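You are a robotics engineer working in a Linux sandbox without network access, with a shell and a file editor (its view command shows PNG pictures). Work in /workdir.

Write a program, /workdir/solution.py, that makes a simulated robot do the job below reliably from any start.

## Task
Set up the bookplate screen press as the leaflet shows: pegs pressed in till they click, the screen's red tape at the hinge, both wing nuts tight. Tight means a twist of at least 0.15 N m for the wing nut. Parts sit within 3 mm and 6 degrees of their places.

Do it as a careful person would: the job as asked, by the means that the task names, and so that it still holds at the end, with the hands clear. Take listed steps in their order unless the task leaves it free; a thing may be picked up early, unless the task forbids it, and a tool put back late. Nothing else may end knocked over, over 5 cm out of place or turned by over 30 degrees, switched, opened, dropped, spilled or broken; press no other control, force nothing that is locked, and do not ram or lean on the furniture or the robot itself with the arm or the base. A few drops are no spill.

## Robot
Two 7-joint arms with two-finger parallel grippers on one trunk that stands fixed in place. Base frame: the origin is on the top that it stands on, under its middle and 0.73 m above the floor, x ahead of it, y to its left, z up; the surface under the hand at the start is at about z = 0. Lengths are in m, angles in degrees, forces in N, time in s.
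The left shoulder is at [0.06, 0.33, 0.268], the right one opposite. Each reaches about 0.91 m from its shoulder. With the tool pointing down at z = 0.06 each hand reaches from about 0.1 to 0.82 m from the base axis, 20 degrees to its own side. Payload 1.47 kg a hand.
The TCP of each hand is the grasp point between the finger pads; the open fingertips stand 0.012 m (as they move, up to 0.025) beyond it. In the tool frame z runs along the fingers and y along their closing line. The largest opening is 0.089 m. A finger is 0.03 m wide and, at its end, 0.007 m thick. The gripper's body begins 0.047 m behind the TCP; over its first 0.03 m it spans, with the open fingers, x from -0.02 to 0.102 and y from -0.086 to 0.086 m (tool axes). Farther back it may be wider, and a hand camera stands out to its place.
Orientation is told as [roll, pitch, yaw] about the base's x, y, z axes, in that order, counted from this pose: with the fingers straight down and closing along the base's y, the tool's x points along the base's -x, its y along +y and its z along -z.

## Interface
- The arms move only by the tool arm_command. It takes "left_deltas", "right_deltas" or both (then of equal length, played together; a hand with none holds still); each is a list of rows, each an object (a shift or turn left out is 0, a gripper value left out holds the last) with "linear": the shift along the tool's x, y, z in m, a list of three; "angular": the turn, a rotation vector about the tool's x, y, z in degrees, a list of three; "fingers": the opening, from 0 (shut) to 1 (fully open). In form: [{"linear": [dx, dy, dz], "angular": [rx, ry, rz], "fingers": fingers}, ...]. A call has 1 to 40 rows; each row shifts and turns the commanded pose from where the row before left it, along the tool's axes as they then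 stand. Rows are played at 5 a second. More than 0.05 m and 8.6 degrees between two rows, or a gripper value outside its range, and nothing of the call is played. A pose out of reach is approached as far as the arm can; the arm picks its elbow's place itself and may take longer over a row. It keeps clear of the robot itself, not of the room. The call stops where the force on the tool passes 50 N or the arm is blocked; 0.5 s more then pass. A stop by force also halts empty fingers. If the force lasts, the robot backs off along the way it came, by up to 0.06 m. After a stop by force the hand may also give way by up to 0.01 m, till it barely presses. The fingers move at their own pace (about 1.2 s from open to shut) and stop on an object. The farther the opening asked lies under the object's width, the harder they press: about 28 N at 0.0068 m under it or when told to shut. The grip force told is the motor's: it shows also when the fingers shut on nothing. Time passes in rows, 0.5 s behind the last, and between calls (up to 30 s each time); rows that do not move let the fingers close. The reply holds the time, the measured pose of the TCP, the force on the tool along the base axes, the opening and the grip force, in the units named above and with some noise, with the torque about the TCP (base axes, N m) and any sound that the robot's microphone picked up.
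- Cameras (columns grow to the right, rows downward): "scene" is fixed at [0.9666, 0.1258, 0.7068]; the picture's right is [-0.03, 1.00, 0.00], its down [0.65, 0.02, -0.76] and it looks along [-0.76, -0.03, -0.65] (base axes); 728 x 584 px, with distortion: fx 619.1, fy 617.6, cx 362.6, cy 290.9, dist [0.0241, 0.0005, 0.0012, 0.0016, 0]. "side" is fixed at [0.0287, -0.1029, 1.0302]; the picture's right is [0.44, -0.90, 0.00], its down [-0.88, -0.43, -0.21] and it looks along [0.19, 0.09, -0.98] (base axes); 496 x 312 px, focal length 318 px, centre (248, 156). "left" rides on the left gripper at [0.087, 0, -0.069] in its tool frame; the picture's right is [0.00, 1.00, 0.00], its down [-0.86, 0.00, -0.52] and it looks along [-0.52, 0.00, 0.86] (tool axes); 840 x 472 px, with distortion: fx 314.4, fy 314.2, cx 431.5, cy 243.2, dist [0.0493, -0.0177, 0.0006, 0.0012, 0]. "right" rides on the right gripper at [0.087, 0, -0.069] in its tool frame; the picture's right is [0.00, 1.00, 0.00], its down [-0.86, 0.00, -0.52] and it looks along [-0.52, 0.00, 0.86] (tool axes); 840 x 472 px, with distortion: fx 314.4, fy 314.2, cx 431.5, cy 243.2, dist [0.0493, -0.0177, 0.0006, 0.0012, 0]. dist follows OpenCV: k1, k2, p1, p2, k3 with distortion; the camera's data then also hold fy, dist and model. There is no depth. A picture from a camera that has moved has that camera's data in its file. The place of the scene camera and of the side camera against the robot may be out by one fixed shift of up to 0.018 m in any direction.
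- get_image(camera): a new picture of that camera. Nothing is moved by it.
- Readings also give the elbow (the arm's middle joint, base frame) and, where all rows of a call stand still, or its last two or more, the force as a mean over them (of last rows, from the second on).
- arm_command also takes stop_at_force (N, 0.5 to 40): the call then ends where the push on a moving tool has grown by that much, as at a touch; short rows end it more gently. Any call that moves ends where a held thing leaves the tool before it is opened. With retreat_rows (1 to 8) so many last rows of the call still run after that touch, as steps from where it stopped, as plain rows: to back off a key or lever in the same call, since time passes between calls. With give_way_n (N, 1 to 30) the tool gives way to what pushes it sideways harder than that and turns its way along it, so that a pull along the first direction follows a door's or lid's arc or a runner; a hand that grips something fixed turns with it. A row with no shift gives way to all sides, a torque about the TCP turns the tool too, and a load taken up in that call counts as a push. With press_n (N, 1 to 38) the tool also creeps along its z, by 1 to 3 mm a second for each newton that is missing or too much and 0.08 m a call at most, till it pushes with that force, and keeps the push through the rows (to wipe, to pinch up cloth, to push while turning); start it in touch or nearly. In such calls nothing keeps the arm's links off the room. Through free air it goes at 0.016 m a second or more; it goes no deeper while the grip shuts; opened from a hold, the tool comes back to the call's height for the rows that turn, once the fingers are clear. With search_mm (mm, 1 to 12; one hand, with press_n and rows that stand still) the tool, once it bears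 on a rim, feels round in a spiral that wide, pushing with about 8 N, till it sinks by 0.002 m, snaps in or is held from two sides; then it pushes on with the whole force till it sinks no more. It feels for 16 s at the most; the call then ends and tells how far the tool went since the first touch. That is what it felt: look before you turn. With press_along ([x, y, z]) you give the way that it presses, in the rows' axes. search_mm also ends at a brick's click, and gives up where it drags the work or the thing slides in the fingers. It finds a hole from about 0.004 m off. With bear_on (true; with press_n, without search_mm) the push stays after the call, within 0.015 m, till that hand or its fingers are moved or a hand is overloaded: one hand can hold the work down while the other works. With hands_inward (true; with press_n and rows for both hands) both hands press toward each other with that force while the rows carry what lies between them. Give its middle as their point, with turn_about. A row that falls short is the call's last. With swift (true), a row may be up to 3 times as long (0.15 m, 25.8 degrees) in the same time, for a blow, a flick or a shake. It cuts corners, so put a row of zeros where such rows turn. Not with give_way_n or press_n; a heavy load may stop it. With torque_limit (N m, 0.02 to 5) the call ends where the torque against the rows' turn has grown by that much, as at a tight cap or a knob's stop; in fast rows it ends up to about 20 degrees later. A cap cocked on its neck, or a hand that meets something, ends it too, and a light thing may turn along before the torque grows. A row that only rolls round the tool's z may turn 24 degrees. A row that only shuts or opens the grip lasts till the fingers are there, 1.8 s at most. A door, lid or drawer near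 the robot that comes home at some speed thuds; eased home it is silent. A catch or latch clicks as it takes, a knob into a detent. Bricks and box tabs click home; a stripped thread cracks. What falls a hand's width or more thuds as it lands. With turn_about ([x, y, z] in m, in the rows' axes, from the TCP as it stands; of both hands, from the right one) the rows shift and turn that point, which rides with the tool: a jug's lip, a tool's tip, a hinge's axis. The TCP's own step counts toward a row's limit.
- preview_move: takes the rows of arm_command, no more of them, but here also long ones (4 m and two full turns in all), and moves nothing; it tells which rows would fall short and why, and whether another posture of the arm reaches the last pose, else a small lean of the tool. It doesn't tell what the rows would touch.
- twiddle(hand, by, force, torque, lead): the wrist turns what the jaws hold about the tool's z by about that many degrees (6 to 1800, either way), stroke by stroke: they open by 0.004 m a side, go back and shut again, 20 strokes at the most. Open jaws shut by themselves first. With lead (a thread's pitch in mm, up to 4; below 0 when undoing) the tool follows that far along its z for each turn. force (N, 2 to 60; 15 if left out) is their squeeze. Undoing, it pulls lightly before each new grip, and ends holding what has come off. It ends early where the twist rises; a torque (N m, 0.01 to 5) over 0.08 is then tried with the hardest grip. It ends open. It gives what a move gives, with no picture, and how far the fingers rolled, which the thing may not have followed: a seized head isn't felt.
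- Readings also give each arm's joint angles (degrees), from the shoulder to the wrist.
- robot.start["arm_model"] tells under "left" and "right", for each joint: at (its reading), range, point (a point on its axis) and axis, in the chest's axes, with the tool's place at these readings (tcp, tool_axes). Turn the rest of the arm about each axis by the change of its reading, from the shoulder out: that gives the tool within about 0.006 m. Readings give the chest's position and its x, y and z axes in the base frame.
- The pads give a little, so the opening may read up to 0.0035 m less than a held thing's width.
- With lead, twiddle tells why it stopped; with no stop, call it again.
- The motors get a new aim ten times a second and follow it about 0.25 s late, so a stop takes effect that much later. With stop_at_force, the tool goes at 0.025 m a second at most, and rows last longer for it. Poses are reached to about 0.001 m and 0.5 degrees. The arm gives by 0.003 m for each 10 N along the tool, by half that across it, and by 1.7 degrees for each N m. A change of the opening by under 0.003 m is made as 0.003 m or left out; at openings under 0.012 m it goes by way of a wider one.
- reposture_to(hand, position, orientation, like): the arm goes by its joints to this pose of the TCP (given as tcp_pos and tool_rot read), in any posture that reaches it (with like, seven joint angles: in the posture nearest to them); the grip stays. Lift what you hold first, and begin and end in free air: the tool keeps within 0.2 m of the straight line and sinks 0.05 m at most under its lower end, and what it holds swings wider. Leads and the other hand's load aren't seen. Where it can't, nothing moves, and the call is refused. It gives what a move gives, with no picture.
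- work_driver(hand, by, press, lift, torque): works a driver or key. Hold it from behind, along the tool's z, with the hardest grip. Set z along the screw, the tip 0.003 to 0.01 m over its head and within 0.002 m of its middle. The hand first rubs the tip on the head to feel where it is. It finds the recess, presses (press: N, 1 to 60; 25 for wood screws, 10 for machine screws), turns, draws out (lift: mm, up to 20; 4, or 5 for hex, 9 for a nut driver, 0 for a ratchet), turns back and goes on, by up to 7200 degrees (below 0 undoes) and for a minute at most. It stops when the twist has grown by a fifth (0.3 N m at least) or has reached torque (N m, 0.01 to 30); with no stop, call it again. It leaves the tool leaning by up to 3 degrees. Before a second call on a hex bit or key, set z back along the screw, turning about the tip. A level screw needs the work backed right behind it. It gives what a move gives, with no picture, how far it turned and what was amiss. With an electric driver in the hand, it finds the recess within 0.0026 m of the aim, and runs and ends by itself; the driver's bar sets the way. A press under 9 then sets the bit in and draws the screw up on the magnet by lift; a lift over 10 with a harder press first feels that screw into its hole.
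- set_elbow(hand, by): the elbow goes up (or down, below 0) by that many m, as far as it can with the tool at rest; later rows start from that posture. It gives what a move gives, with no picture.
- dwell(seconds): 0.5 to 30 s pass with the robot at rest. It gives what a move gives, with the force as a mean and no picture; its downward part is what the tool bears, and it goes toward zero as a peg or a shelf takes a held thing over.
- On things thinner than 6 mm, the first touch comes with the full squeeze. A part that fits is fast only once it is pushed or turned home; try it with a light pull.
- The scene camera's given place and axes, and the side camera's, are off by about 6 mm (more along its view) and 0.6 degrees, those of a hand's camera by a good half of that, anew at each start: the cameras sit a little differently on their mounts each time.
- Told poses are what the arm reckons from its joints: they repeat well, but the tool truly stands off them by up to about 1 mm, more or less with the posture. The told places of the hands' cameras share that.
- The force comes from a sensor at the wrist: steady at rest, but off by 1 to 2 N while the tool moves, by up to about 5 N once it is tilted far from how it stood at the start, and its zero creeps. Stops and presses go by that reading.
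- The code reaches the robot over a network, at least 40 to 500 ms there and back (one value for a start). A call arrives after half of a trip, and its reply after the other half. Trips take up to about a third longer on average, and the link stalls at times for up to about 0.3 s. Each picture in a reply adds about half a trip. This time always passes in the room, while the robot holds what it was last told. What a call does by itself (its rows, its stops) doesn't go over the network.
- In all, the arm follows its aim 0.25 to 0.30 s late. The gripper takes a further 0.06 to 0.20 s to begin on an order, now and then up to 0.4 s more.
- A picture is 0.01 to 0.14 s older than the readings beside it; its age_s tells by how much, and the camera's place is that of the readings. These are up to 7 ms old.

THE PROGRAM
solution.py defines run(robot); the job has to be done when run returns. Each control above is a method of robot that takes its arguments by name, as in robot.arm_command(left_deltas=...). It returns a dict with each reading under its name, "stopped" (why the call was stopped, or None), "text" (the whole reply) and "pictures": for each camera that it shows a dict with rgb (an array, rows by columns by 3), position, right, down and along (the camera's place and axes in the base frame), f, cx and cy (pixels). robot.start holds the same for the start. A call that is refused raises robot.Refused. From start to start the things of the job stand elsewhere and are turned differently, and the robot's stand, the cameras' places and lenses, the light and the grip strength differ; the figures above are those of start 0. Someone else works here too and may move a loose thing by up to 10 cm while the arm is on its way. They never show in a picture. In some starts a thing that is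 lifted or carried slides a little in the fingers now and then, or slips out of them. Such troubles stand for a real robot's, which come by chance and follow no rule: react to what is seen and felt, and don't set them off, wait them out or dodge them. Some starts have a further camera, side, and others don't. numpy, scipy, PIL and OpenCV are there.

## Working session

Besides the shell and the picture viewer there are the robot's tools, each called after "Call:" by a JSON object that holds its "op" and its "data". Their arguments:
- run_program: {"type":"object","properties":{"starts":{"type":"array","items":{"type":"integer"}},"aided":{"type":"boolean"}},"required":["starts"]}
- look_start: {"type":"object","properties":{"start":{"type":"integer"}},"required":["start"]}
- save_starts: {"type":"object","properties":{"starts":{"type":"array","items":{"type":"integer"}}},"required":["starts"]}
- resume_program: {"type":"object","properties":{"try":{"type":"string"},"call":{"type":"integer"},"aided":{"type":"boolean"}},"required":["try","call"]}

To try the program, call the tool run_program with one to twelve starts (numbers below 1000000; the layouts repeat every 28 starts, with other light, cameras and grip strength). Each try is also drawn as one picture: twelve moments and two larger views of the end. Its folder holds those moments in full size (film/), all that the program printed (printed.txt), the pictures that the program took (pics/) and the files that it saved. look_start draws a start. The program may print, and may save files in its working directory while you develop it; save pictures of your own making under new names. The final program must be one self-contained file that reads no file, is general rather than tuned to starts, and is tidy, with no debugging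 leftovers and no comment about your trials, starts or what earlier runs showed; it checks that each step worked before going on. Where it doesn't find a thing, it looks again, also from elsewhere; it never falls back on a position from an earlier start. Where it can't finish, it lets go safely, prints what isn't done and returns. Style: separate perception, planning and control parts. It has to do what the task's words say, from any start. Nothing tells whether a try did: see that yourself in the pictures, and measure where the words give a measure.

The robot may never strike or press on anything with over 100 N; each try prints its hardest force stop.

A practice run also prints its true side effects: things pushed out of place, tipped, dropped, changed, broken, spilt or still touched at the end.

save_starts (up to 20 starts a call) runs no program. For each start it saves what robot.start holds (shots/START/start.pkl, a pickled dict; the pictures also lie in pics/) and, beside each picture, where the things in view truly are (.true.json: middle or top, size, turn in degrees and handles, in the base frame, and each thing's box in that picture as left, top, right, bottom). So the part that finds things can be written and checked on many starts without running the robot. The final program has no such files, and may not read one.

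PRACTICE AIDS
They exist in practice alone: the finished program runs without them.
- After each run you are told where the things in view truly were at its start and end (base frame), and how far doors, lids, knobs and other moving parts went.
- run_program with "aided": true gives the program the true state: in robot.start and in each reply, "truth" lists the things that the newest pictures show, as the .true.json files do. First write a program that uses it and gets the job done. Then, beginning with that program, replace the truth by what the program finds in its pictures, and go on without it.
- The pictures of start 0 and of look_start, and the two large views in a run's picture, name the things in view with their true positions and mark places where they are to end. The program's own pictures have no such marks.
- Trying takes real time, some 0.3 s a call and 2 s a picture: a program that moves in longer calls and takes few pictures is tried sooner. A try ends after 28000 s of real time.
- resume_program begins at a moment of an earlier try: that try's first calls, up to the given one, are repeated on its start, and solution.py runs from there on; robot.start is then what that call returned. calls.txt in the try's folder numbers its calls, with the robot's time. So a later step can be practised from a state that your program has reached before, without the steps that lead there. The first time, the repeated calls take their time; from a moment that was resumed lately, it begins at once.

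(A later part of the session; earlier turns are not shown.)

```bash
cd /workdir; ls; ls src dev; wc -l src/* ; cat src/00_head.py src/10_shapes.py
```

```text
__pycache__
dev
pics
runs
shots
solution.py
src
start0
dev:
build.sh
cal.pkl
cal0.py
collect.py
corr0.pkl
e1.py
last.sh
lib.py
rec.py
tr.sh
truth.py
vis.py
xlib.py
xp.py

src:
00_head.py
10_shapes.py
20_perception.py
30_planning.py
40_control.py
   96 src/00_head.py
   58 src/10_shapes.py
  166 src/20_perception.py
  210 src/30_planning.py
  101 src/40_control.py
  631 total
"""Sets up the bookplate screen press in the order of its leaflet.

The file has five parts: geometry and dimensions, perception, planning, control and the job.
Lengths are in metres, angles in degrees, forces in newtons; a pose is a 4 x 4 matrix.
"""
import itertools
from dataclasses import dataclass, field

import cv2
import numpy as np
from scipy.optimize import least_squares
from scipy.spatial.transform import Rotation


class Trouble(Exception):
    """A step did not work out."""


# ======================================================================================
# Geometry
# ======================================================================================

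MM = 0.001


def rigid(rotation=np.eye(3), position=(0, 0, 0)):
    pose = np.eye(4)
    pose[:3, :3], pose[:3, 3] = rotation, position
    return pose


def shift(x=0.0, y=0.0, z=0.0):
    return rigid(position=(x, y, z))


def turn(axis, degrees):
    i, j = {"x": (1, 2), "y": (2, 0), "z": (0, 1)}[axis]
    cos, sin = np.cos(np.radians(degrees)), np.sin(np.radians(degrees))
    pose = np.eye(4)
    pose[i, i], pose[i, j], pose[j, i], pose[j, j] = cos, -sin, sin, cos
    return pose


def nudge(step):
    """The pose of a shift (step[:3]) and a rotation vector in radians (step[3:])."""
    return rigid(cv2.Rodrigues(np.array(step[3:], float))[0], step[:3])


def invert(pose):
    return rigid(pose[:3, :3].T, -pose[:3, :3].T @ pose[:3, 3])


def transform(pose, points):
    return np.asarray(points, float) @ pose[:3, :3].T + pose[:3, 3]


def difference(a, b):
    """The shift and the rotation vector (degrees) that take pose a to pose b, in a's axes."""
    step = invert(a) @ b
    return step[:3, 3], Rotation.from_matrix(step[:3, :3]).as_rotvec(degrees=True)


def gap(a, b):
    """Distance and angle between two poses."""
    return tuple(float(np.linalg.norm(part)) for part in difference(a, b))


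def blend(a, b, share):
    linear, angular = difference(a, b)
    return a @ nudge(share * np.r_[linear, np.radians(angular)])


def heading(pose, axis=0):
    """Compass direction of one of a pose's axes."""
    return float(np.degrees(np.arctan2(pose[1, axis], pose[0, axis])))


def slant(pose):
    """Angle between a pose's z axis and the vertical, up or down."""
    return float(np.degrees(np.arccos(min(1.0, abs(pose[2, 2])))))


def box(x, y, z):
    """Corners of a box from its three ranges in millimetres."""
    return np.array(list(itertools.product(x, y, z)), float) * MM


def drum(radius, z, centre=(0, 0), sides=24):
    """Corners of an upright cylinder; all in millimetres."""
    angles = np.linspace(0, 2 * np.pi, sides, endpoint=False)
    ring = np.c_[np.cos(angles), np.sin(angles)] * radius + centre
    return np.array([(x, y, height) for height in z for x, y in ring]) * MM


DOWN = turn("y", 180)


# ======================================================================================
# Dimensions
# ======================================================================================

# The press board's frame lies on the table under the middle of the hinge; x points from the
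# pegs to the hinge.
BOARD_TOP = 20 * MM
YELLOW_HOLES = np.array([(-85, 25, 20), (-85, -25, 20), (-122, 54, 20)]) * MM
BLACK_HOLES = np.array([(-187, 68, 20), (-187, -68, 20)]) * MM
RINGS = np.vstack([YELLOW_HOLES, BLACK_HOLES])
RING_RADIUS = 8.15 * MM
STUD_TIPS = np.array([(-32, 55, 84), (-32, -55, 84)]) * MM
BOARD = [box((-212, 10), (-125, 105), (0, 20)),
         box((-65, 7), (-101, 101), (20, 34)),
         box((-47, 7), (-101, 101), (34, 43)),
         box((-185, -80), (-121, -99), (20, 32)),
         box((-35, -29), (52, 58), (34, 84)),
         box((-35, -29), (-58, -52), (34, 84))]

# The leaflet's frame lies under the middle of its lower edge; x points away from the press.
LEAFLET_LEAN = 30.0
LEAFLET_FACE = transform(turn("y", LEAFLET_LEAN), box((0, 4), (-210, 210), (2, 307)))
LEAFLET = [(turn("y", LEAFLET_LEAN), box((0, 90), (-210, 210), (0, 307))),
           (np.eye(4), box((0, 195), (-210, 210), (0, 8)))]

# The robot's camera mast, in the base frame.
MAST = [(np.eye(4), box((-2, 2), (-2, 2), (-50, 0)), 47 * MM),
        (np.eye(4), box((-100, 70), (-25, 25), (88, 108)), 0),
        (np.eye(4), box((-32, 32), (-32, 32), (30, 90)), 0),
        (shift(z=0.1) @ turn("y", -12), box((-18, 18), (-16, 16), (0, 900)), 0)]

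MAX_OPENING = 89 * MM
PAD_HALF_WIDTH = 15.5 * MM
CAMERA_SEAT = np.array([87, 0, -69]) * MM


def finger_reach(opening):
    """How far the fingertips stand beyond the TCP; they swing on 55 mm links."""
    return 25.4 * MM - 55 * MM + np.sqrt((55 * MM) ** 2 - (opening / 2 - 9 * MM) ** 2)


def finger_boxes(opening):
    """Pad, backing and knuckle of both fingers in the tool frame."""
    side, tip = opening / 2 / MM, finger_reach(opening) / MM
    return [box(x, sign * (side + np.array(y)), tip + np.array(z))
            for x, y, z in (((-15.5, 15.5), (0, 7), (-42, 0)),
                            ((-9, 9), (7, 13), (-50, -8)),
                            ((-15, 15), (0, 19), (-70, -42)),
                            ((-12, 12), (19, 50 - side / 5), (-88, -56)))
            for sign in (1, -1)]


HAND_BOXES = [box((-24, 24), (-53, 53), (-65, -42)),
              box((-37, 37), (-55, 55), (-150, -65)),
              box((72, 103), (-18, 18), (-112, -61)),
              box((37, 72), (-18, 18), (-130, -85))]
```

```bash
cd /workdir; cat src/20_perception.py; cat dev/lib.py
```

```text
# ======================================================================================
# Perception
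# ======================================================================================

@dataclass
class Camera:
    """What is known of a hand camera beyond its told data.

    The mount is its offset from its told place (shift and rotation vector); white is the colour
    in which it shows the press board.
    """
    mount: np.ndarray = field(default_factory=lambda: np.zeros(6))
    white: np.ndarray = field(default_factory=lambda: np.full(3, 180.0))


class View:
    """A picture of a hand camera with the geometry to measure in it."""

    def __init__(self, picture, tool, opening, camera):
        self.rgb = picture["rgb"]
        axes = np.array([picture["right"], picture["down"], picture["along"]]).T
        self.told = rigid(Rotation.from_matrix(axes).as_matrix(), picture["position"])
        self.focus = np.array([picture["f"], picture.get("fy", picture["f"])])
        self.middle = np.array([picture["cx"], picture["cy"]])
        self.lens = np.array(picture.get("dist", np.zeros(5)), float)
        self.tool, self.opening, self.camera = tool, opening, camera
        self.remount(camera.mount)

    def remount(self, mount):
        self.pose = self.told @ nudge(mount)

    @property
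    def eye(self):
        return self.pose[:3, 3]

    def project(self, points):
        local = (np.asarray(points) - self.eye) @ self.pose[:3, :3]
        flat = np.clip(local[..., :2] / np.maximum(local[..., 2:], MM), -30, 30)
        x, y = flat[..., 0], flat[..., 1]
        k1, k2, p1, p2, k3 = self.lens
        square = np.minimum(x * x + y * y, 3.0)
        radial = 1 + square * (k1 + square * (k2 + square * k3))
        bent = np.stack([x * radial + 2 * p1 * x * y + p2 * (square + 2 * x * x),
                         y * radial + 2 * p2 * x * y + p1 * (square + 2 * y * y)], -1)
        return bent * self.focus + self.middle

    def rays(self, pixels):
        bent = (np.reshape(pixels, (-1, 1, 2)) - self.middle) / self.focus
        flat = cv2.undistortPoints(bent, np.eye(3), self.lens).reshape(-1, 2)
        return np.c_[flat, np.ones(len(flat))] @ self.pose[:3, :3].T

    def ground(self, pixels, height):
        """Where the lines of sight of some pixels meet a level plane."""
        rays = self.rays(pixels)
        return self.eye + rays * ((height - self.eye[2]) / rays[:, 2:])

    def sample(self, image, points):
        """Looks up a grid of points in an image of this view; outside it reads zero."""
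        pixels = self.project(points).astype(np.float32)
        return cv2.remap(np.asarray(image, np.float32), pixels[..., 0], pixels[..., 1],
                         cv2.INTER_LINEAR)

    def cover(self, solids, grow=0):
        """The mask of the pixels that some convex solids cover."""
        mask = np.zeros(self.rgb.shape[:2], np.uint8)
        for corners in solids:
            if ((corners - self.eye) @ self.pose[:3, 2]).max() > 0.02:
                hull = cv2.convexHull(np.int32(self.project(corners) * 8))
                cv2.fillConvexPoly(mask, hull, 1, shift=3)
        return cv2.dilate(mask, disc(grow)) if grow else mask

    def unhidden(self, grow=6):
        """The mask of the pixels that the own hand leaves free."""
        hand = finger_boxes(self.opening) + HAND_BOXES[:1]
        return 1 - self.cover([transform(self.tool, corners) for corners in hand], grow)


def disc(radius):
    return cv2.getStructuringElement(cv2.MORPH_ELLIPSE, (2 * radius + 1,) * 2)


def level_grid(middle, half, pitch):
    """A level, square grid of points; rows run along x, columns along y."""
    ticks = np.arange(-round(half / pitch), round(half / pitch) + 1) * pitch
    x, y = np.meshgrid(ticks, ticks, indexing="ij")
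    return np.stack([x, y, 0 * x], -1) + middle


def ring_match(view, grid, pitch):
    """How well the surroundings of each grid point look like one of the board's printed rings."""
    radii = np.linalg.norm(level_grid(np.zeros(3), 12 * MM, pitch), axis=2)
    pattern = 1 - np.exp(-((radii - RING_RADIUS) / (1.1 * MM + 0.3 * pitch)) ** 2)
    pattern[radii < 3 * MM] = 0
    patch = cv2.copyMakeBorder(view.sample(view.rgb[..., 2], grid), *[len(radii) // 2] * 4,
                               cv2.BORDER_REPLICATE)
    return cv2.matchTemplate(patch, pattern.astype(np.float32), cv2.TM_CCOEFF_NORMED)


def spot_board(view):
    """The rough pose of the empty board from the pattern of its rings, or None."""
    pitch = 1 * MM
    grid = level_grid(np.r_[view.eye[:2], BOARD_TOP], 0.33, pitch)
    match = ring_match(view, grid, pitch) * (view.sample(view.unhidden(), grid) > 0.99)
    match = np.clip(cv2.dilate(match, disc(2)) - 0.3, 0, 0.35)
    middle, best = RINGS.mean(0) * (1, 1, 0), (0, None)
    for yaw in range(-40, 41, 2):
        steps = np.rint(transform(turn("z", yaw), RINGS - middle)[:, :2] / pitch).astype(int)
        total = cv2.blur(sum(np.roll(match, -step, (0, 1)) for step in steps), (3, 3))
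        if total.max() > best[0]:
            place = grid.reshape(-1, 3)[total.argmax()] * (1, 1, 0)
            best = (total.max(), shift(*place) @ turn("z", yaw) @ shift(*-middle))
    return best[1] if best[0] > 1.1 else None


def measure_ring(view, guess):
    """The pixel of the middle of the ring near a point, or None."""
    pitch = 0.5 * MM
    grid = level_grid(guess, 24 * MM, pitch)
    match = ring_match(view, grid, pitch)
    if match.max() < 0.55:
        return None
    middle = grid.reshape(-1, 3)[match.argmax()].copy()
    angles = np.linspace(0, 2 * np.pi, 48, endpoint=False)
    spokes = np.c_[np.cos(angles), np.sin(angles), 0 * angles]
    radii = RING_RADIUS + np.linspace(-3, 3, 61) * MM
    for _ in range(3):
        profiles = view.sample(view.rgb[..., 2], middle + spokes[:, None] * radii[:, None])
        ink = np.percentile(profiles, 80, axis=1)[:, None] - profiles
        ink = np.maximum(ink - 0.25 * ink.max(1, keepdims=True), 1e-6)
        found = (ink * radii).sum(1) / ink.sum(1)
        design = spokes + (0, 0, 1)
        circle = np.linalg.lstsq(design, found, rcond=None)[0]
        middle[:2] += circle[:2]
    return view.project(middle) if np.std(design @ circle - found) < 0.3 * MM else None


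def calibrate(camera, views, board):
    """Finds a camera's mount and white from several views of the empty board.

    Returns the board's pose as this camera's arm reckons it.
    """
    sightings = [(view, ring, pixel) for view in views for ring in RINGS
                 if (pixel := measure_ring(view, transform(board, ring))) is not None]
    if len(sightings) < 12:
        raise Trouble("the rings on the board are not clear enough to calibrate the camera")
    spreads = np.array([4 * MM] * 3 + [0.01] * 3 + [0.05, 0.05, 1 * MM, 0.1])

    def moved(values):
        return board @ nudge(np.r_[values[6:9], 0, 0, values[9]])

    def misses(values):
        for view in views:
            view.remount(values[:6])
        errors = [view.project(transform(moved(values), ring)) - pixel
                  for view, ring, pixel in sightings]
        return np.r_[np.ravel(errors) / 0.4, values / spreads]

    solution = least_squares(misses, np.zeros(10), x_scale=spreads, loss="soft_l1")
    if np.median(np.abs(misses(solution.x))) > 2:
        raise Trouble("the board moved while the camera was calibrated")
    camera.mount, board = solution.x[:6], moved(solution.x)
    blank = transform(board, level_grid((-0.16, -0.02, BOARD_TOP), 20 * MM, 2 * MM))
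    colours = np.concatenate([view.sample(view.rgb, blank) for view in views])
    camera.white = np.median(colours, axis=(0, 1))
    return board
import glob,sys,pickle
sys.path.insert(0,'/workdir/dev')
for f in sorted(glob.glob('/workdir/src/*.py')): exec(compile(open(f).read(),f,'exec'))
np.set_printoptions(precision=1,suppress=True,linewidth=200)
def start(s): return pickle.load(open(f'/workdir/shots/{s}/start.pkl','rb'))
DATA=sorted(glob.glob('/workdir/runs/009_*')+glob.glob('/workdir/runs/015_*')+glob.glob('/workdir/runs/016_*'))
def views(d,cams=None):
    cams=cams or {'left':Camera(),'right':Camera()}; out=[]
    for p in pickle.load(open(d+'/log.pkl','rb')):
        h=p['hand']; r=p['read']; p['rgb']=cv2.imdecode(p.pop('png'),1)
        tool=rigid(Rotation.from_euler('xyz',r[h+'_tool_rot'],degrees=True).as_matrix(),r[h+'_tcp_pos'])@DOWN
        v=View(p,tool,r[h+'_grip_width'],cams[h]); v.tag=p['tag']; v.side=h; v.truth=p.get('truth'); v.n=p['n']; out.append(v)
    return out,cams
def pivot(V): return [t['pivot'] for v in V for t in v.truth if t['name']=='hinge bar'][0]
from vis import sheet
```

```bash
cd /workdir; cat src/30_planning.py src/40_control.py
```

```text
# ======================================================================================
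# Planning
# ======================================================================================

@dataclass
class Block:
    """An obstacle: a box with rounded edges, given by its middle's pose and its half sizes."""
    pose: np.ndarray
    half: np.ndarray
    radius: float = 0.0

    @classmethod
    def around(cls, pose, corners, radius=0.0):
        low, high = corners.min(0), corners.max(0)
        return cls(pose @ shift(*(low + high) / 2), (high - low) / 2, radius)

    def distance(self, points):
        excess = np.abs((points - self.pose[:3, 3]) @ self.pose[:3, :3]) - self.half
        outside = np.linalg.norm(np.maximum(excess, 0), axis=-1)
        return outside + np.minimum(excess.max(-1), 0) - self.radius


def skin(corners, spacing):
    """Points spread over the surface of the box around some corners."""
    ticks = [np.linspace(a, b, int(np.ceil((b - a) / spacing)) + 1)
             for a, b in zip(corners.min(0), corners.max(0))]
    grid = np.stack(np.meshgrid(*ticks, indexing="ij"), -1)
    inner = np.zeros(grid.shape[:3], bool)
    inner[1:-1, 1:-1, 1:-1] = True
    return grid[~inner]


def hand_skin(opening, spacing=6 * MM):
    """Points on the fingers and on the rest of the hand, in the tool frame."""
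    fingers = finger_boxes(opening)
    return (np.vstack([skin(b, spacing) for b in fingers[:4]]),
            np.vstack([skin(b, max(spacing, 16 * MM)) for b in fingers[4:] + HAND_BOXES]))


def clearance(points, blocks, radius=0.0, enough=0.05):
    """The least distance from some spheres to the blocks, capped at what is enough."""
    points = points.reshape(-1, 3)
    middle = (points.min(0) + points.max(0)) / 2
    spread = np.linalg.norm(points - middle, axis=1).max() + radius + enough
    return min([enough] + [float(block.distance(points).min()) - radius for block in blocks
                           if block.distance(middle) < spread])


class Kinematics:
    """One arm's joints: forward and inverse, for many postures at once."""
    LINK_RADIUS = 0.055

    def __init__(self, start, side):
        model = start["arm_model"][side]
        chest = rigid(np.array(start["chest axes"]).T, start["chest position"])
        self.zero = np.array(model["at"], float)
        self.low, self.high = np.array(model["range"], float).T
        self.points = transform(chest, model["point"])
        self.axes = np.array(model["axis"]) @ chest[:3, :3].T
        self.axes /= np.linalg.norm(self.axes, axis=1, keepdims=True)
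        axes = Rotation.from_matrix(np.array(model["tool_axes"]).T).as_matrix()
        self.tool = chest @ rigid(axes, model["tcp"])
        self.base = self.points[0]
        self.sense = np.sign(self.axes[0, 2])

    def forward(self, joints):
        """Tool poses, and each joint's point and axis, for rows of joint angles."""
        angles = np.radians(np.atleast_2d(joints) - self.zero)
        chain = np.tile(np.eye(4), (len(angles), 1, 1))
        points, axes = np.empty((2, len(angles), 7, 3))
        for k, (point, axis) in enumerate(zip(self.points, self.axes)):
            points[:, k] = chain[:, :3, :3] @ point + chain[:, :3, 3]
            axes[:, k] = chain[:, :3, :3] @ axis
            cross, angle = np.cross(np.eye(3), axis), angles[:, k, None, None]
            link = np.tile(np.eye(4), (len(angles), 1, 1))
            link[:, :3, :3] += np.sin(angle) * cross + (1 - np.cos(angle)) * (cross @ cross)
            link[:, :3, 3] = point - link[:, :3, :3] @ point
            chain = chain @ link
        return chain @ self.tool, points, axes

    def solve(self, targets, seed=None):
        """Elbow-up postures for tool poses, and whether each reaches its pose."""
        targets = np.reshape(targets, (-1, 4, 4))
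        joints = self._guess(targets) if seed is None else np.broadcast_to(seed, (len(targets), 7))
        free = np.array([1, 1, 0.1, 1, 1, 1, 1])
        for _ in range(30):
            tools, points, axes = self.forward(joints)
            spin = targets[:, :3, :3] @ tools[:, :3, :3].transpose(0, 2, 1)
            error = np.c_[targets[:, :3, 3] - tools[:, :3, 3],
                          0.3 * Rotation.from_matrix(spin).as_rotvec()]
            reached = np.linalg.norm(error, axis=1) < 0.5 * MM
            if reached.all():
                break
            levers = np.cross(axes, tools[:, None, :3, 3] - points)
            slopes = np.concatenate([levers, 0.3 * axes], axis=2) * free[:, None]
            normal = slopes.transpose(0, 2, 1) @ slopes + 1e-4 * np.eye(6)
            step = np.degrees(slopes @ np.linalg.solve(normal, error[..., None]))[..., 0] * free
            step /= np.maximum(1, np.abs(step).max(1, keepdims=True) / 20)
            joints = joints + step
            if seed is None:
                joints[:, 6] = (joints[:, 6] + 180) % 360 - 180
            joints[:, :6] = np.clip(joints[:, :6], self.low[:6], self.high[:6])
        return joints, reached

    def upright(self, joints):
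        """The posture that holds the tool at the same pose with the elbow straight up."""
        (posture,), (reached,) = self.solve(self.forward(joints)[0])
        posture[6] += 360 * np.round((joints[6] - posture[6]) / 360)
        return posture if reached else joints

    def bearing(self, points):
        """The angle of the first joint that faces each point."""
        away = points - self.base
        return self.sense * np.degrees(np.arctan2(away[..., 1], away[..., 0]))

    def _guess(self, targets):
        joints = np.tile([0.0, -10, 0, 135, 0, 55, 0], (len(targets), 1))
        joints[:, 0] = self.bearing(targets[:, :3, 3] - 0.22 * targets[:, :3, 2])
        tools, _, axes = self.forward(joints)
        spin = tools[:, :3, :3].transpose(0, 2, 1) @ targets[:, :3, :3]
        twist = np.arctan2(spin[:, 1, 0] - spin[:, 0, 1], spin[:, 0, 0] + spin[:, 1, 1])
        joints[:, 6] = np.degrees(twist) * np.sign((axes[:, 6] * tools[:, :3, 2]).sum(1))
        return joints

    def strain(self, joints):
        """Zero for an easy posture; one and more near a joint's end or a singular posture."""
        joints = np.atleast_2d(joints)
        easy = np.array([(-120, 120), (-60, 55), (-40, 40), (60, 160), (-70, 70), (30, 110),
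                         (-140, 140)])
        hard = np.array([(-170, 170), (-100, 90), (-100, 100), (20, 177), (-130, 130), (10, 160),
                         (-168, 168)])
        share = (joints[..., None] - easy) / (hard - easy)
        return (np.maximum(share, 0) ** 2).max((1, 2))

    def link_spheres(self, joints):
        """Middles of the spheres that fill the upper arm, the forearm and the wrist."""
        _, points, _ = self.forward(joints)
        shares = np.linspace(0, 1, 7)[:, None]
        return np.concatenate([points[:, a, None] * (1 - shares) + points[:, b, None] * shares
                               for a, b in ((1, 3), (3, 4), (4, 6))], axis=1)

    def column(self):
        """The fixed foot of the arm."""
        foot = shift(*self.base[:2])
        return [Block.around(foot, box((0, 0), (0, 0), (0, 170)), 48 * MM),
                Block.around(foot, box((0, 0), (0, 0), (220, 280)), 68 * MM),
                Block.around(foot, box((0, 0), (0, 0), (-80, -50)), 78 * MM),
                Block.around(foot, box((-100, -40), (-30, 30), (0, 70)))]


class Router:
    """Finds clear ways for one arm among the blocks."""
    MARGIN = 15 * MM

    def __init__(self, kinematics, blocks, opening, load=None):
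        self.kinematics, self.blocks = kinematics, blocks
        self.points = np.vstack(hand_skin(opening, 16 * MM) + (() if load is None else (load,)))

    def room(self, joints):
        """The clearance of hand, load and links in each posture."""
        tools = self.kinematics.forward(joints)[0]
        links = self.kinematics.link_spheres(joints)
        column = self.kinematics.column()
        return np.array([min(clearance(transform(tool, self.points), self.blocks + column),
                             clearance(spheres, self.blocks, Kinematics.LINK_RADIUS))
                         for tool, spheres in zip(tools, links)])

    def route(self, start, goal):
        """Postures from one posture to another, or None."""
        start = self.kinematics.upright(start)
        least = np.minimum(self.MARGIN, self.room([start, goal]) - 2 * MM)
        for stops in self._detours(start, goal):
            path = np.vstack([np.linspace(a, b, int(np.abs(b - a).max() / 4) + 2)[1:]
                              for a, b in zip(stops, stops[1:])])
            places = self.kinematics.forward(np.vstack([start, path]))[0][:, :3, 3]
            ends = np.linalg.norm(places[1:, None] - places[[0, -1]], axis=2)
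            needed = np.minimum(self.MARGIN, (least + 0.15 * ends).min(1))
            if (self.room(path) >= needed).all():
                return path
        return None

    def _detours(self, start, goal):
        """Ways to try: straight, over the top, and with the hand drawn in toward the arm's foot."""
        yield [start, goal]
        ends = self.kinematics.forward([start, goal])[0]
        for height in (0.13, 0.2, 0.28, 0.36):
            raised = ends.copy()
            raised[:, 2, 3] = np.maximum(ends[:, 2, 3], height)
            tops, reached = self.kinematics.solve(raised, np.array([start, goal]))
            tops = np.where(reached[:, None], tops, [start, goal])
            yield [start, *tops, goal]
            for radius in (0.3, 0.21):
                near = shift(*self.kinematics.base[:2]) @ shift(radius, 0, height) @ DOWN
                tucked = tops.copy()
                tucked[:, 1:6] = self.kinematics.solve(near)[0][0, 1:6]
                tucked[:, 0] = self.kinematics.bearing(raised[:, :3, 3])
                for spins in (tops[:, 6], tops[0, 6], tops[1, 6]):
                    tucked[:, 6] = spins
                    yield [start, tops[0], *tucked, tops[1], goal]


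def sight_pose(target, distance, yaw, lean):
    """The tool pose that shows a point in the free part of the picture.

    The line of sight has the given compass direction and leans that far from the vertical.
    """
    return (shift(*target) @ turn("z", yaw) @ turn("y", -lean) @ shift(z=distance)
            @ turn("y", 20) @ DOWN @ shift(*-CAMERA_SEAT))


# ======================================================================================
# Control
# ======================================================================================

class Hand:
    """One arm with its gripper and camera; it keeps track of the commanded pose."""
    ROW_SHIFT, ROW_TURN, CALL_ROWS = 45 * MM, 8.0, 40

    def __init__(self, robot, side):
        self.robot, self.side = robot, side
        self.kinematics = Kinematics(robot.start, side)
        self.reply = robot.start
        self.aim = self.pose
        self.mount = np.zeros(7)

    def _reading(self, name):
        return np.array(self.reply[f"{self.side}_{name}"], float)

    @property
    def pose(self):
        rotation = Rotation.from_euler("xyz", self._reading("tool_rot"), degrees=True).as_matrix()
        return rigid(rotation, self._reading("tcp_pos")) @ DOWN

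    @property
    def joints(self):
        return self._reading("joint angles")

    @property
    def opening(self):
        return float(self._reading("grip_width"))

    @property
    def force(self):
        return self._reading("force")

    @property
    def fell_short(self):
        return any("out of reach" in key for key in self.reply)

    def _rows(self, start, poses, step=ROW_SHIFT, twist=ROW_TURN):
        rows = []
        for goal in poses:
            distance, angle = gap(start, goal)
            count = max(1, int(np.ceil(max(distance / step, angle / twist) - 1e-6)))
            marks = [blend(start, goal, k / count) for k in range(count + 1)]
            for a, b in zip(marks, marks[1:]):
                linear, angular = difference(a, b)
                rows.append({"linear": linear.tolist(), "angular": angular.tolist()})
            start = goal
        return rows

    def send(self, rows, **options):
        self.reply = self.robot.arm_command(**{f"{self.side}_deltas": rows}, **options)

    def follow(self, poses, step=ROW_SHIFT, twist=ROW_TURN, opening=None, **options):
        """Moves through some poses; tells whether the last one was reached."""
        rows = self._rows(self.aim, poses, step, twist)
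        if opening is not None:
            rows[0]["fingers"] = min(1.0, opening / MAX_OPENING)
        for first in range(0, len(rows), self.CALL_ROWS):
            self.send(rows[first:first + self.CALL_ROWS], **options)
            if self.reply["stopped"] or self.fell_short:
                self.aim = self.pose
                return False
        self.aim = poses[-1]
        return True

    def can_follow(self, poses):
        rows = self._rows(self.aim, poses, 0.2, 45)[:self.CALL_ROWS]
        try:
            reply = self.robot.preview_move(**{f"{self.side}_deltas": rows})
        except self.robot.Refused:
            return False
        return not any("fall short" in key for key in reply)

    def grip(self, opening):
        self.send([{"fingers": float(np.clip(opening / MAX_OPENING, 0, 1))}])

    def rest(self, seconds=0.5):
        self.reply = self.robot.dwell(seconds=seconds)

    def sweep(self, path, goal, opening=None):
        """Follows a route of postures with the tool and ends at the goal pose."""
        poses, kept = self.kinematics.forward(path)[0], [self.aim]
        for pose, after in zip(poses, poses[1:]):
            distance, angle = gap(kept[-1], after)
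            if distance > self.ROW_SHIFT or angle > self.ROW_TURN:
                kept.append(pose)
        return self.follow(kept[1:] + [goal], opening=opening)

    def reposture(self, goal, joints):
        angles = Rotation.from_matrix((goal @ DOWN)[:3, :3]).as_euler("xyz", degrees=True)
        try:
            self.reply = self.robot.reposture_to(hand=self.side, position=goal[:3, 3].tolist(),
                                                 orientation=angles.tolist(), like=joints.tolist())
        except self.robot.Refused:
            return False
        self.aim = self.pose if self.reply["stopped"] else goal
        return not self.reply["stopped"]
```

```bash
cd /workdir; cat dev/rec.py dev/xp.py dev/collect.py dev/build.sh dev/tr.sh dev/last.sh; cat dev/vis.py; cat dev/truth.py
```

```text
# ---------------- dev only
import pickle, time
np.set_printoptions(precision=1,suppress=True,linewidth=200)
class Rec:
    def __init__(s,robot,quiet=False): s.r=robot; s.start=robot.start; s.Refused=robot.Refused; s.log=[]; s.last=robot.start; s.n=0; s.tag=''; s.quiet=quiet; s.calls=[]
    def __getattr__(s,name):
        def call(**k):
            s.n+=1; r=getattr(s.r,name)(**k)
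            if name=='get_image':
                h=k['camera']; p=dict(r['pictures'][h]); p['png']=cv2.imencode('.png',p.pop('rgb'))[1]
                p.update(tag=s.tag,n=s.n,hand=h,read={a:v for a,v in s.last.items() if a not in('pictures','text','truth','arm_model')},truth=r.get('truth')); s.log.append(p)
            elif name!='preview_move':
                s.last=r
                h=k.get('hand') or ('left' if 'left_deltas' in k else 'right' if 'right_deltas' in k else None) or getattr(s,'h','left'); s.h=h
                ex={a:(v[-60:] if isinstance(v,str) else v) for a,v in r.items() if not (a.startswith('left_') or a.startswith('right_') or a.startswith('stopped in') or a in('text','truth','pictures','chest position','chest axes','t','stops so far') or 'joints allow' in a) and v is not None}
                opt={a:v for a,v in k.items() if 'deltas' not in a and a not in('hand','position','orientation','like')}
                s.calls.append(f"{s.n} {r['t']} {name[:5]} {h[0]} {len(k.get(h+'_deltas',[]))} {opt} p{np.array(r[h+'_tcp_pos'])*1e3} r{r[h+'_tool_rot']} F{r[h+'_force']} M{r[h+'_moment']} w{r[h+'_grip_width']*1e3:.1f}/{r[h+'_finger_force']} q{np.round(r[h+'_joint angles']).astype(int)} {ex}")
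            else: s.calls.append(f"{s.n} preview {r['text'][:150]}")
            return r
        return call
    def note(s,*a): s.calls.append('# '+' '.join(map(str,a)))
    def save(s): pickle.dump(s.log,open('log.pkl','wb')); open('trace.txt','w').write('\n'.join(s.calls)+'\n')
def tips(T,w): return T@shift(z=-finger_reach(w))
BASE=[Block.around(np.eye(4),box((-500,1000),(-1000,1000),(-100,0)))]+[Block.around(*m) for m in MAST]
def blocks0(board=shift(.457,.13),leaf=shift(.53,.13)): return BASE+[Block.around(board,b) for b in BOARD]+[Block.around(leaf@a,b) for a,b in LEAFLET]+[Block.around(shift(.384,-.07),box((-45,45),(-10,10),(0,52)))]
def go(h,T,w=None):
    q,ok=h.kinematics.solve(T); assert ok[0],'ik'
    path=Router(h.kinematics,blocks0(),w or h.opening).route(h.joints,q[0]); assert path is not None,'route'
    ok=h.sweep(path,T,w); h.robot.note('go',ok,'plan',q[0].round(),'strain',h.kinematics.strain(q))
    if not ok or np.abs(h.joints-q[0]).max()>20: h.reposture(T,q[0])
def snap(h,tag,cam=None):
    h.robot.tag=tag; h.rest(); h.robot.get_image(camera=cam or h.side)
def run(robot):
    robot=Rec(robot)
    try: main(robot,Hand(robot,'left'),Hand(robot,'right'))
    finally: robot.save()
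def at(x,y,z,yaw,w,pitch=0): return tips(shift(x*MM,y*MM,z*MM)@turn('z',yaw)@turn('y',pitch)@DOWN,w*MM)
def up(T,d): return shift(z=d*MM)@T
def pick(h,x,y,z,yaw,w,w0=None,pitch=0):
    T=at(x,y,z,yaw,w,pitch); go(h,up(T,60),(w0 or w+14)*MM); h.follow([up(T,8)]); h.follow([T],step=.004,stop_at_force=10); h.grip(0); h.rest(); h.follow([up(T,15)],step=.005); h.follow([up(T,80)]); return T
def truth(robot,name,cam):
    r=robot.get_image(camera=cam); robot.note('TRUTH',[(t['name'],t['centre'],t.get('yaw'),t.get('tilt'),t.get('now')) for t in r['truth'] if any(n in t['name'] for n in name.split())])
def settle(h,T,tol=.3):
    for k in range(4):
        d,a=gap(h.pose,T)
        if d<tol*MM and a<.35: break
        h.aim=h.pose; h.follow([T])
def push(h,limit,steps=25,dz=1.2,gain=.3,ff=.5,floor=-1):
    d=h.kinematics.base[:2]-h.pose[:2,3]; d/=np.linalg.norm(d)
    for k in range(steps):
        f=h.force; lat=gain*f[:2]*(np.linalg.norm(f[:2])>.7)+(ff*dz*d if f[2]>2 else 0)
        h.follow([shift(*lat*MM,-dz*MM)@h.aim])
        if 'heard' in h.reply or h.force[2]>limit or h.pose[2,3]<floor: break
def pick(h,x,y,z,yaw,w,w0=None,pitch=0):
    T=at(x,y,z,yaw,w,pitch); go(h,up(T,60),(w0 or w+14)*MM); h.follow([up(T,12)]); settle(h,up(T,12),.6); h.follow([T],step=.004,stop_at_force=10); h.grip(0); h.follow([up(T,15)],step=.005); h.follow([up(T,80)]); return T
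def go2(h,o,T,blocks,w=None):
    q,ok=h.kinematics.solve(T)
    other=[Block(shift(*p),np.zeros(3),.06) for p in o.kinematics.link_spheres(o.joints)[0]]+o.kinematics.column()+[Block.around(o.pose,b) for b in HAND_BOXES+finger_boxes(o.opening)]
    path=Router(h.kinematics,blocks+other,w or h.opening).route(h.joints,q[0])
    if path is None or not ok[0]: h.robot.note('NOROUTE',T[:3,3]*1e3); return False
    ok=h.sweep(path,T,w); h.robot.note('go',ok,'plan',q[0].round(),'strain',h.kinematics.strain(q))
    assert not h.reply['stopped'],h.reply['stopped']
    if not ok: print('short',T[:3,3]*1e3,h.reposture(T,q[0]))
    return True
def best(h,Ts,blocks,extra=0):
    Ts=np.array(Ts); q,ok=h.kinematics.solve(Ts); s=h.kinematics.strain(q)+10*~ok+extra+np.abs(q-h.joints).max(1)/1000
    r=Router(h.kinematics,blocks,.089)
    for i in np.argsort(s):
        if s[i]>1.2: return None
        if r.room([q[i]])[0]>.02: return Ts[i]
def main(robot,L,R):
    truth={}
    def seen(tag,h):
        robot.tag=tag; h.rest(); r=robot.get_image(camera=h.side)
        for t in r['truth']:
            k=[k for k in truth if k[0]==t['name'] and np.hypot(k[1]-t['centre'][0],k[2]-t['centre'][1])<.005]
            if not k: truth[(t['name'],*t['centre'])]=t
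    wall=lambda x,y:Block.around(shift(x,y),box((0,600),(-400,0),(0,900)))
    low=Block.around(np.eye(4),box((100,700),(-700,700),(0,90)))
    far=BASE+[Block.around(shift(.46)@turn('y',30),box((0,90),(-500,500),(0,307))),low,wall(.37,min(-.42,R.pose[1,3]-.14))]
    park={h:shift(.2,s*.52,.26)@turn('z',s*100)@DOWN for h,s in((L,1),(R,-1))}
    for h,o,s in sorted(((L,R,1),(R,L,-1)),key=lambda k:k[0].pose[1,3]*k[2]):
        go2(h,o,park[h],far); q=h.kinematics.solve(park[h])[0][0]
        if np.abs(q-h.joints).max()>15: h.reposture(park[h],q)
    for h,o,s in((L,R,1),(R,L,-1)): go2(h,o,sight_pose((.3,s*.1,0),.35,s*90,0),far); seen('survey',h)
    hb=[t for t in truth.values() if t['name']=='hinge bar'][0]; board=shift(*hb['pivot'][:2])
    blocks=BASE+[Block.around(board,b) for b in BOARD]+[Block.around(board@shift(.055)@turn('y',30),box((0,90),(-290,290),(0,307))),wall(board[0,3]-.04,board[1,3]-.6),Block.around(board,box((270,600),(-900,900),(0,900)))]
    for h,o,s in((L,R,1),(R,L,-1)):
        end=.5+s*board[1,3]
        for y in np.linspace(.1,end,int(np.ceil((end-.1)/.21))+1)[1:]:
            if go2(h,o,sight_pose((.28,s*y,0),.35,s*90,0),blocks+[low]): seen('survey',h)
        go2(h,o,park[h],blocks+[low])
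    things=[t for t in truth.values() if any(n in t['name'] for n in('peg','nut','jaw','spacer','platen','bookplate','squeegee')) and 'rack' not in t['name'] and 'jaw rest' not in t['name']]
    blocks+=[Block.around(shift(*t['centre'][:2]),box((-25,25),(-25,25),(0,52))) for t in things]
    c=transform(board,(-.135,0,.02)); rng=np.random.default_rng(1)
    for h,o,s in((L,R,1),(R,L,-1)):
        az=np.degrees(np.arctan2(*(c-h.kinematics.base)[1::-1]))
        for sp,lean in((50,0),(120,35),(180,0),(240,35),(310,10)):
            T=best(h,[sight_pose(c,.23,az+s*sp+d,lean+e) for d in(0,-20,20) for e in(0,-15,15)],blocks,np.array([abs(d)+abs(e) for d in(0,-20,20) for e in(0,-15,15)])/200)
            if T is not None and go2(h,o,T,blocks): seen('cal',h)
            else: print('no cal',h.side,sp)
        for t in sorted([t for t in things if t['centre'][1]*s>0],key=lambda t:t['centre'][0]):
            y0=rng.uniform(0,360); d=.26 if 'book' in t['name'] else .19 if 'platen' in t['name'] or 'squee' in t['name'] else .17
            for k in range(2):
                cand=[(y,l) for y in range(0,360,15) for l in(15,30,45)]
                T=best(h,[sight_pose(t['centre'],d,y0+y,l) for y,l in cand],blocks,np.array([abs((y+180)%360-180)/400+abs(l-30)/200 for y,l in cand]))
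                if T is not None and go2(h,o,T,blocks): seen(('part',t['name'],t['centre']),h)
                else: print('nv',end=' ')
                y0+=70
        go2(h,o,park[h],blocks)
#!/bin/bash
cd /workdir; cat src/*.py "$@" > solution.py; python3 -m py_compile solution.py
#!/bin/bash
# compact trace
d=${D:-$(/workdir/dev/last.sh)}
sed -e "s/arm_c //; s/ {}//g; s/q\[[^]]*\]//; s/'stops so far': [0-9]*//; s/the commanded pose is now the measured one//; s/, / /g; s/  */ /g" $d/trace.txt | grep -v '^# go True' | cut -c1-${W:-330}
#!/bin/bash
ls -d /workdir/runs/*_start* | tail -${1:-1}
import numpy as np, cv2, pickle
from scipy.spatial.transform import Rotation as Rot
R0=np.diag([-1.,1,-1])
def rot(rpy): return Rot.from_euler('xyz',rpy,degrees=True).as_matrix()@R0
class Cam:
    def __init__(s,p,corr=None):
        s.p=p; s.rgb=p['rgb'] if 'rgb' in p else cv2.imdecode(p['png'],1)
        R=np.array([p['right'],p['down'],p['along']]).T; u,_,v=np.linalg.svd(R); s.R0=u@v; s.c0=np.array(p['position'])
        s.K=np.array([[p['f'],0,p['cx']],[0,p.get('fy',p['f']),p['cy']],[0,0,1]]); s.d=np.array(p.get('dist',[0]*5),float)
        s.set(np.zeros(6) if corr is None else corr)
        if 'read' in p:
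            h=p['hand']; s.tp=np.array(p['read'][h+'_tcp_pos']); s.tR=rot(p['read'][h+'_tool_rot']); s.w=p['read'][h+'_grip_width']
    def set(s,corr):
        s.c=s.c0+s.R0@corr[:3]; s.R=s.R0@Rot.from_rotvec(corr[3:]).as_matrix()
    def proj(s,P):
        Q=(np.asarray(P,float)-s.c)@s.R; x=Q[...,0]/Q[...,2]; y=Q[...,1]/Q[...,2]; r=x*x+y*y; k1,k2,p1,p2,k3=s.d
        k=1+r*(k1+r*(k2+r*k3)); xd=x*k+2*p1*x*y+p2*(r+2*x*x); yd=y*k+p1*(r+2*y*y)+2*p2*x*y
        return np.stack([s.K[0,0]*xd+s.K[0,2],s.K[1,1]*yd+s.K[1,2]],-1)
    def ray(s,uv):
        n=cv2.undistortPoints(np.array(uv,float).reshape(-1,1,2),s.K,s.d).reshape(-1,2)
        return np.c_[n,np.ones(len(n))]@s.R.T
    def hit(s,uv,z):
        d=s.ray(uv); return s.c+d*((z-s.c[2])/d[:,2])[:,None]
    def plane(s,o,a,b,n,m,res):
        i,j=np.mgrid[0:m,0:n]; P=np.array(o)+((j-(n-1)/2)*res)[...,None]*np.array(a)+((i-(m-1)/2)*res)[...,None]*np.array(b)
        uv=s.proj(P).astype(np.float32); return cv2.remap(s.rgb,uv[...,0],uv[...,1],cv2.INTER_CUBIC)
    def crop(s,P,size,px=300):
        d=np.array(P)-s.c; d/=np.linalg.norm(d); a=np.cross(d,[0,0,1.])
        a=a/np.linalg.norm(a) if np.linalg.norm(a)>0.1 else -s.R[:,0]; b=np.cross(d,a)
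        return s.plane(P,a,b,px,px,size/px)
def load(path): return [Cam(p) for p in pickle.load(open(path,'rb'))]
def sheet(ims,cols,path='/tmp/a.png'):
    h=max(i.shape[0] for i in ims); w=max(i.shape[1] for i in ims); rows=-(-len(ims)//cols); M=np.zeros((h*rows,w*cols,3),np.uint8)
    for k,i in enumerate(ims):
        if i.ndim==2: i=np.dstack([i]*3)
        M[(k//cols)*h:(k//cols)*h+i.shape[0],(k%cols)*w:(k%cols)*w+i.shape[1]]=i
    cv2.imwrite(path,M[...,::-1])
def load0():
    C=load('/workdir/runs/005_start0/log.pkl'); corr=pickle.load(open('/workdir/dev/corr0.pkl','rb'))
    for c in C: c.set(corr[c.p['hand']])
    return C
def croppt(c,P,size,px,uv):
    d=np.array(P)-c.c; d/=np.linalg.norm(d); a=np.cross(d,[0,0,1.])
    a=a/np.linalg.norm(a) if np.linalg.norm(a)>0.1 else -c.R[:,0]; b=np.cross(d,a)
    u,v=uv[0]%px,uv[1]%px
    return np.array(P)+(u-(px-1)/2)*size/px*a+(v-(px-1)/2)*size/px*b
def tri(rays):
    A=np.zeros((3,3));b=np.zeros(3);Ms=[]
    for o,q in rays:
        d=(q-o)/np.linalg.norm(q-o);M=np.eye(3)-np.outer(d,d);A+=M;b+=M@o;Ms.append((M,o))
    X=np.linalg.solve(A,b); return X,max(np.linalg.norm(M@(X-o)) for M,o in Ms)
def draw(c,P,size,px,segs,col=(0,255,0)):
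    im=c.crop(P,size,px).copy()
    d=np.array(P)-c.c; L=np.linalg.norm(d); d/=L; a=np.cross(d,[0,0,1.])
    a=a/np.linalg.norm(a) if np.linalg.norm(a)>0.1 else -c.R[:,0]; b=np.cross(d,a)
    for sg in segs:
        Q=np.array(sg)-c.c; uv=np.c_[Q@a,Q@b]*(L/(Q@d))[:,None]*px/size+(px-1)/2
        if len(uv)==1: cv2.circle(im,tuple(np.int32(uv[0]*16).tolist()),12,col,-1,cv2.LINE_AA,4)
        else: cv2.polylines(im,[np.int32(uv*16)],False,col,1,cv2.LINE_AA,4)
    return im
def boxsegs(lo,hi):
    import itertools
    V=np.array(list(itertools.product(*zip(lo,hi))))
    return [V[[i,j]] for i in range(8) for j in range(i) if bin(i^j).count('1')==1]
import json,glob
def load(s):
    T={}
    for f in glob.glob(f'/workdir/shots/{s}/pics/*.true.json'):
        for t in json.load(open(f))['things']:
            T[(t['name'],tuple(t.get('centre',t.get('top',[]))))]=t
    return [T[k] for k in sorted(T)]
```

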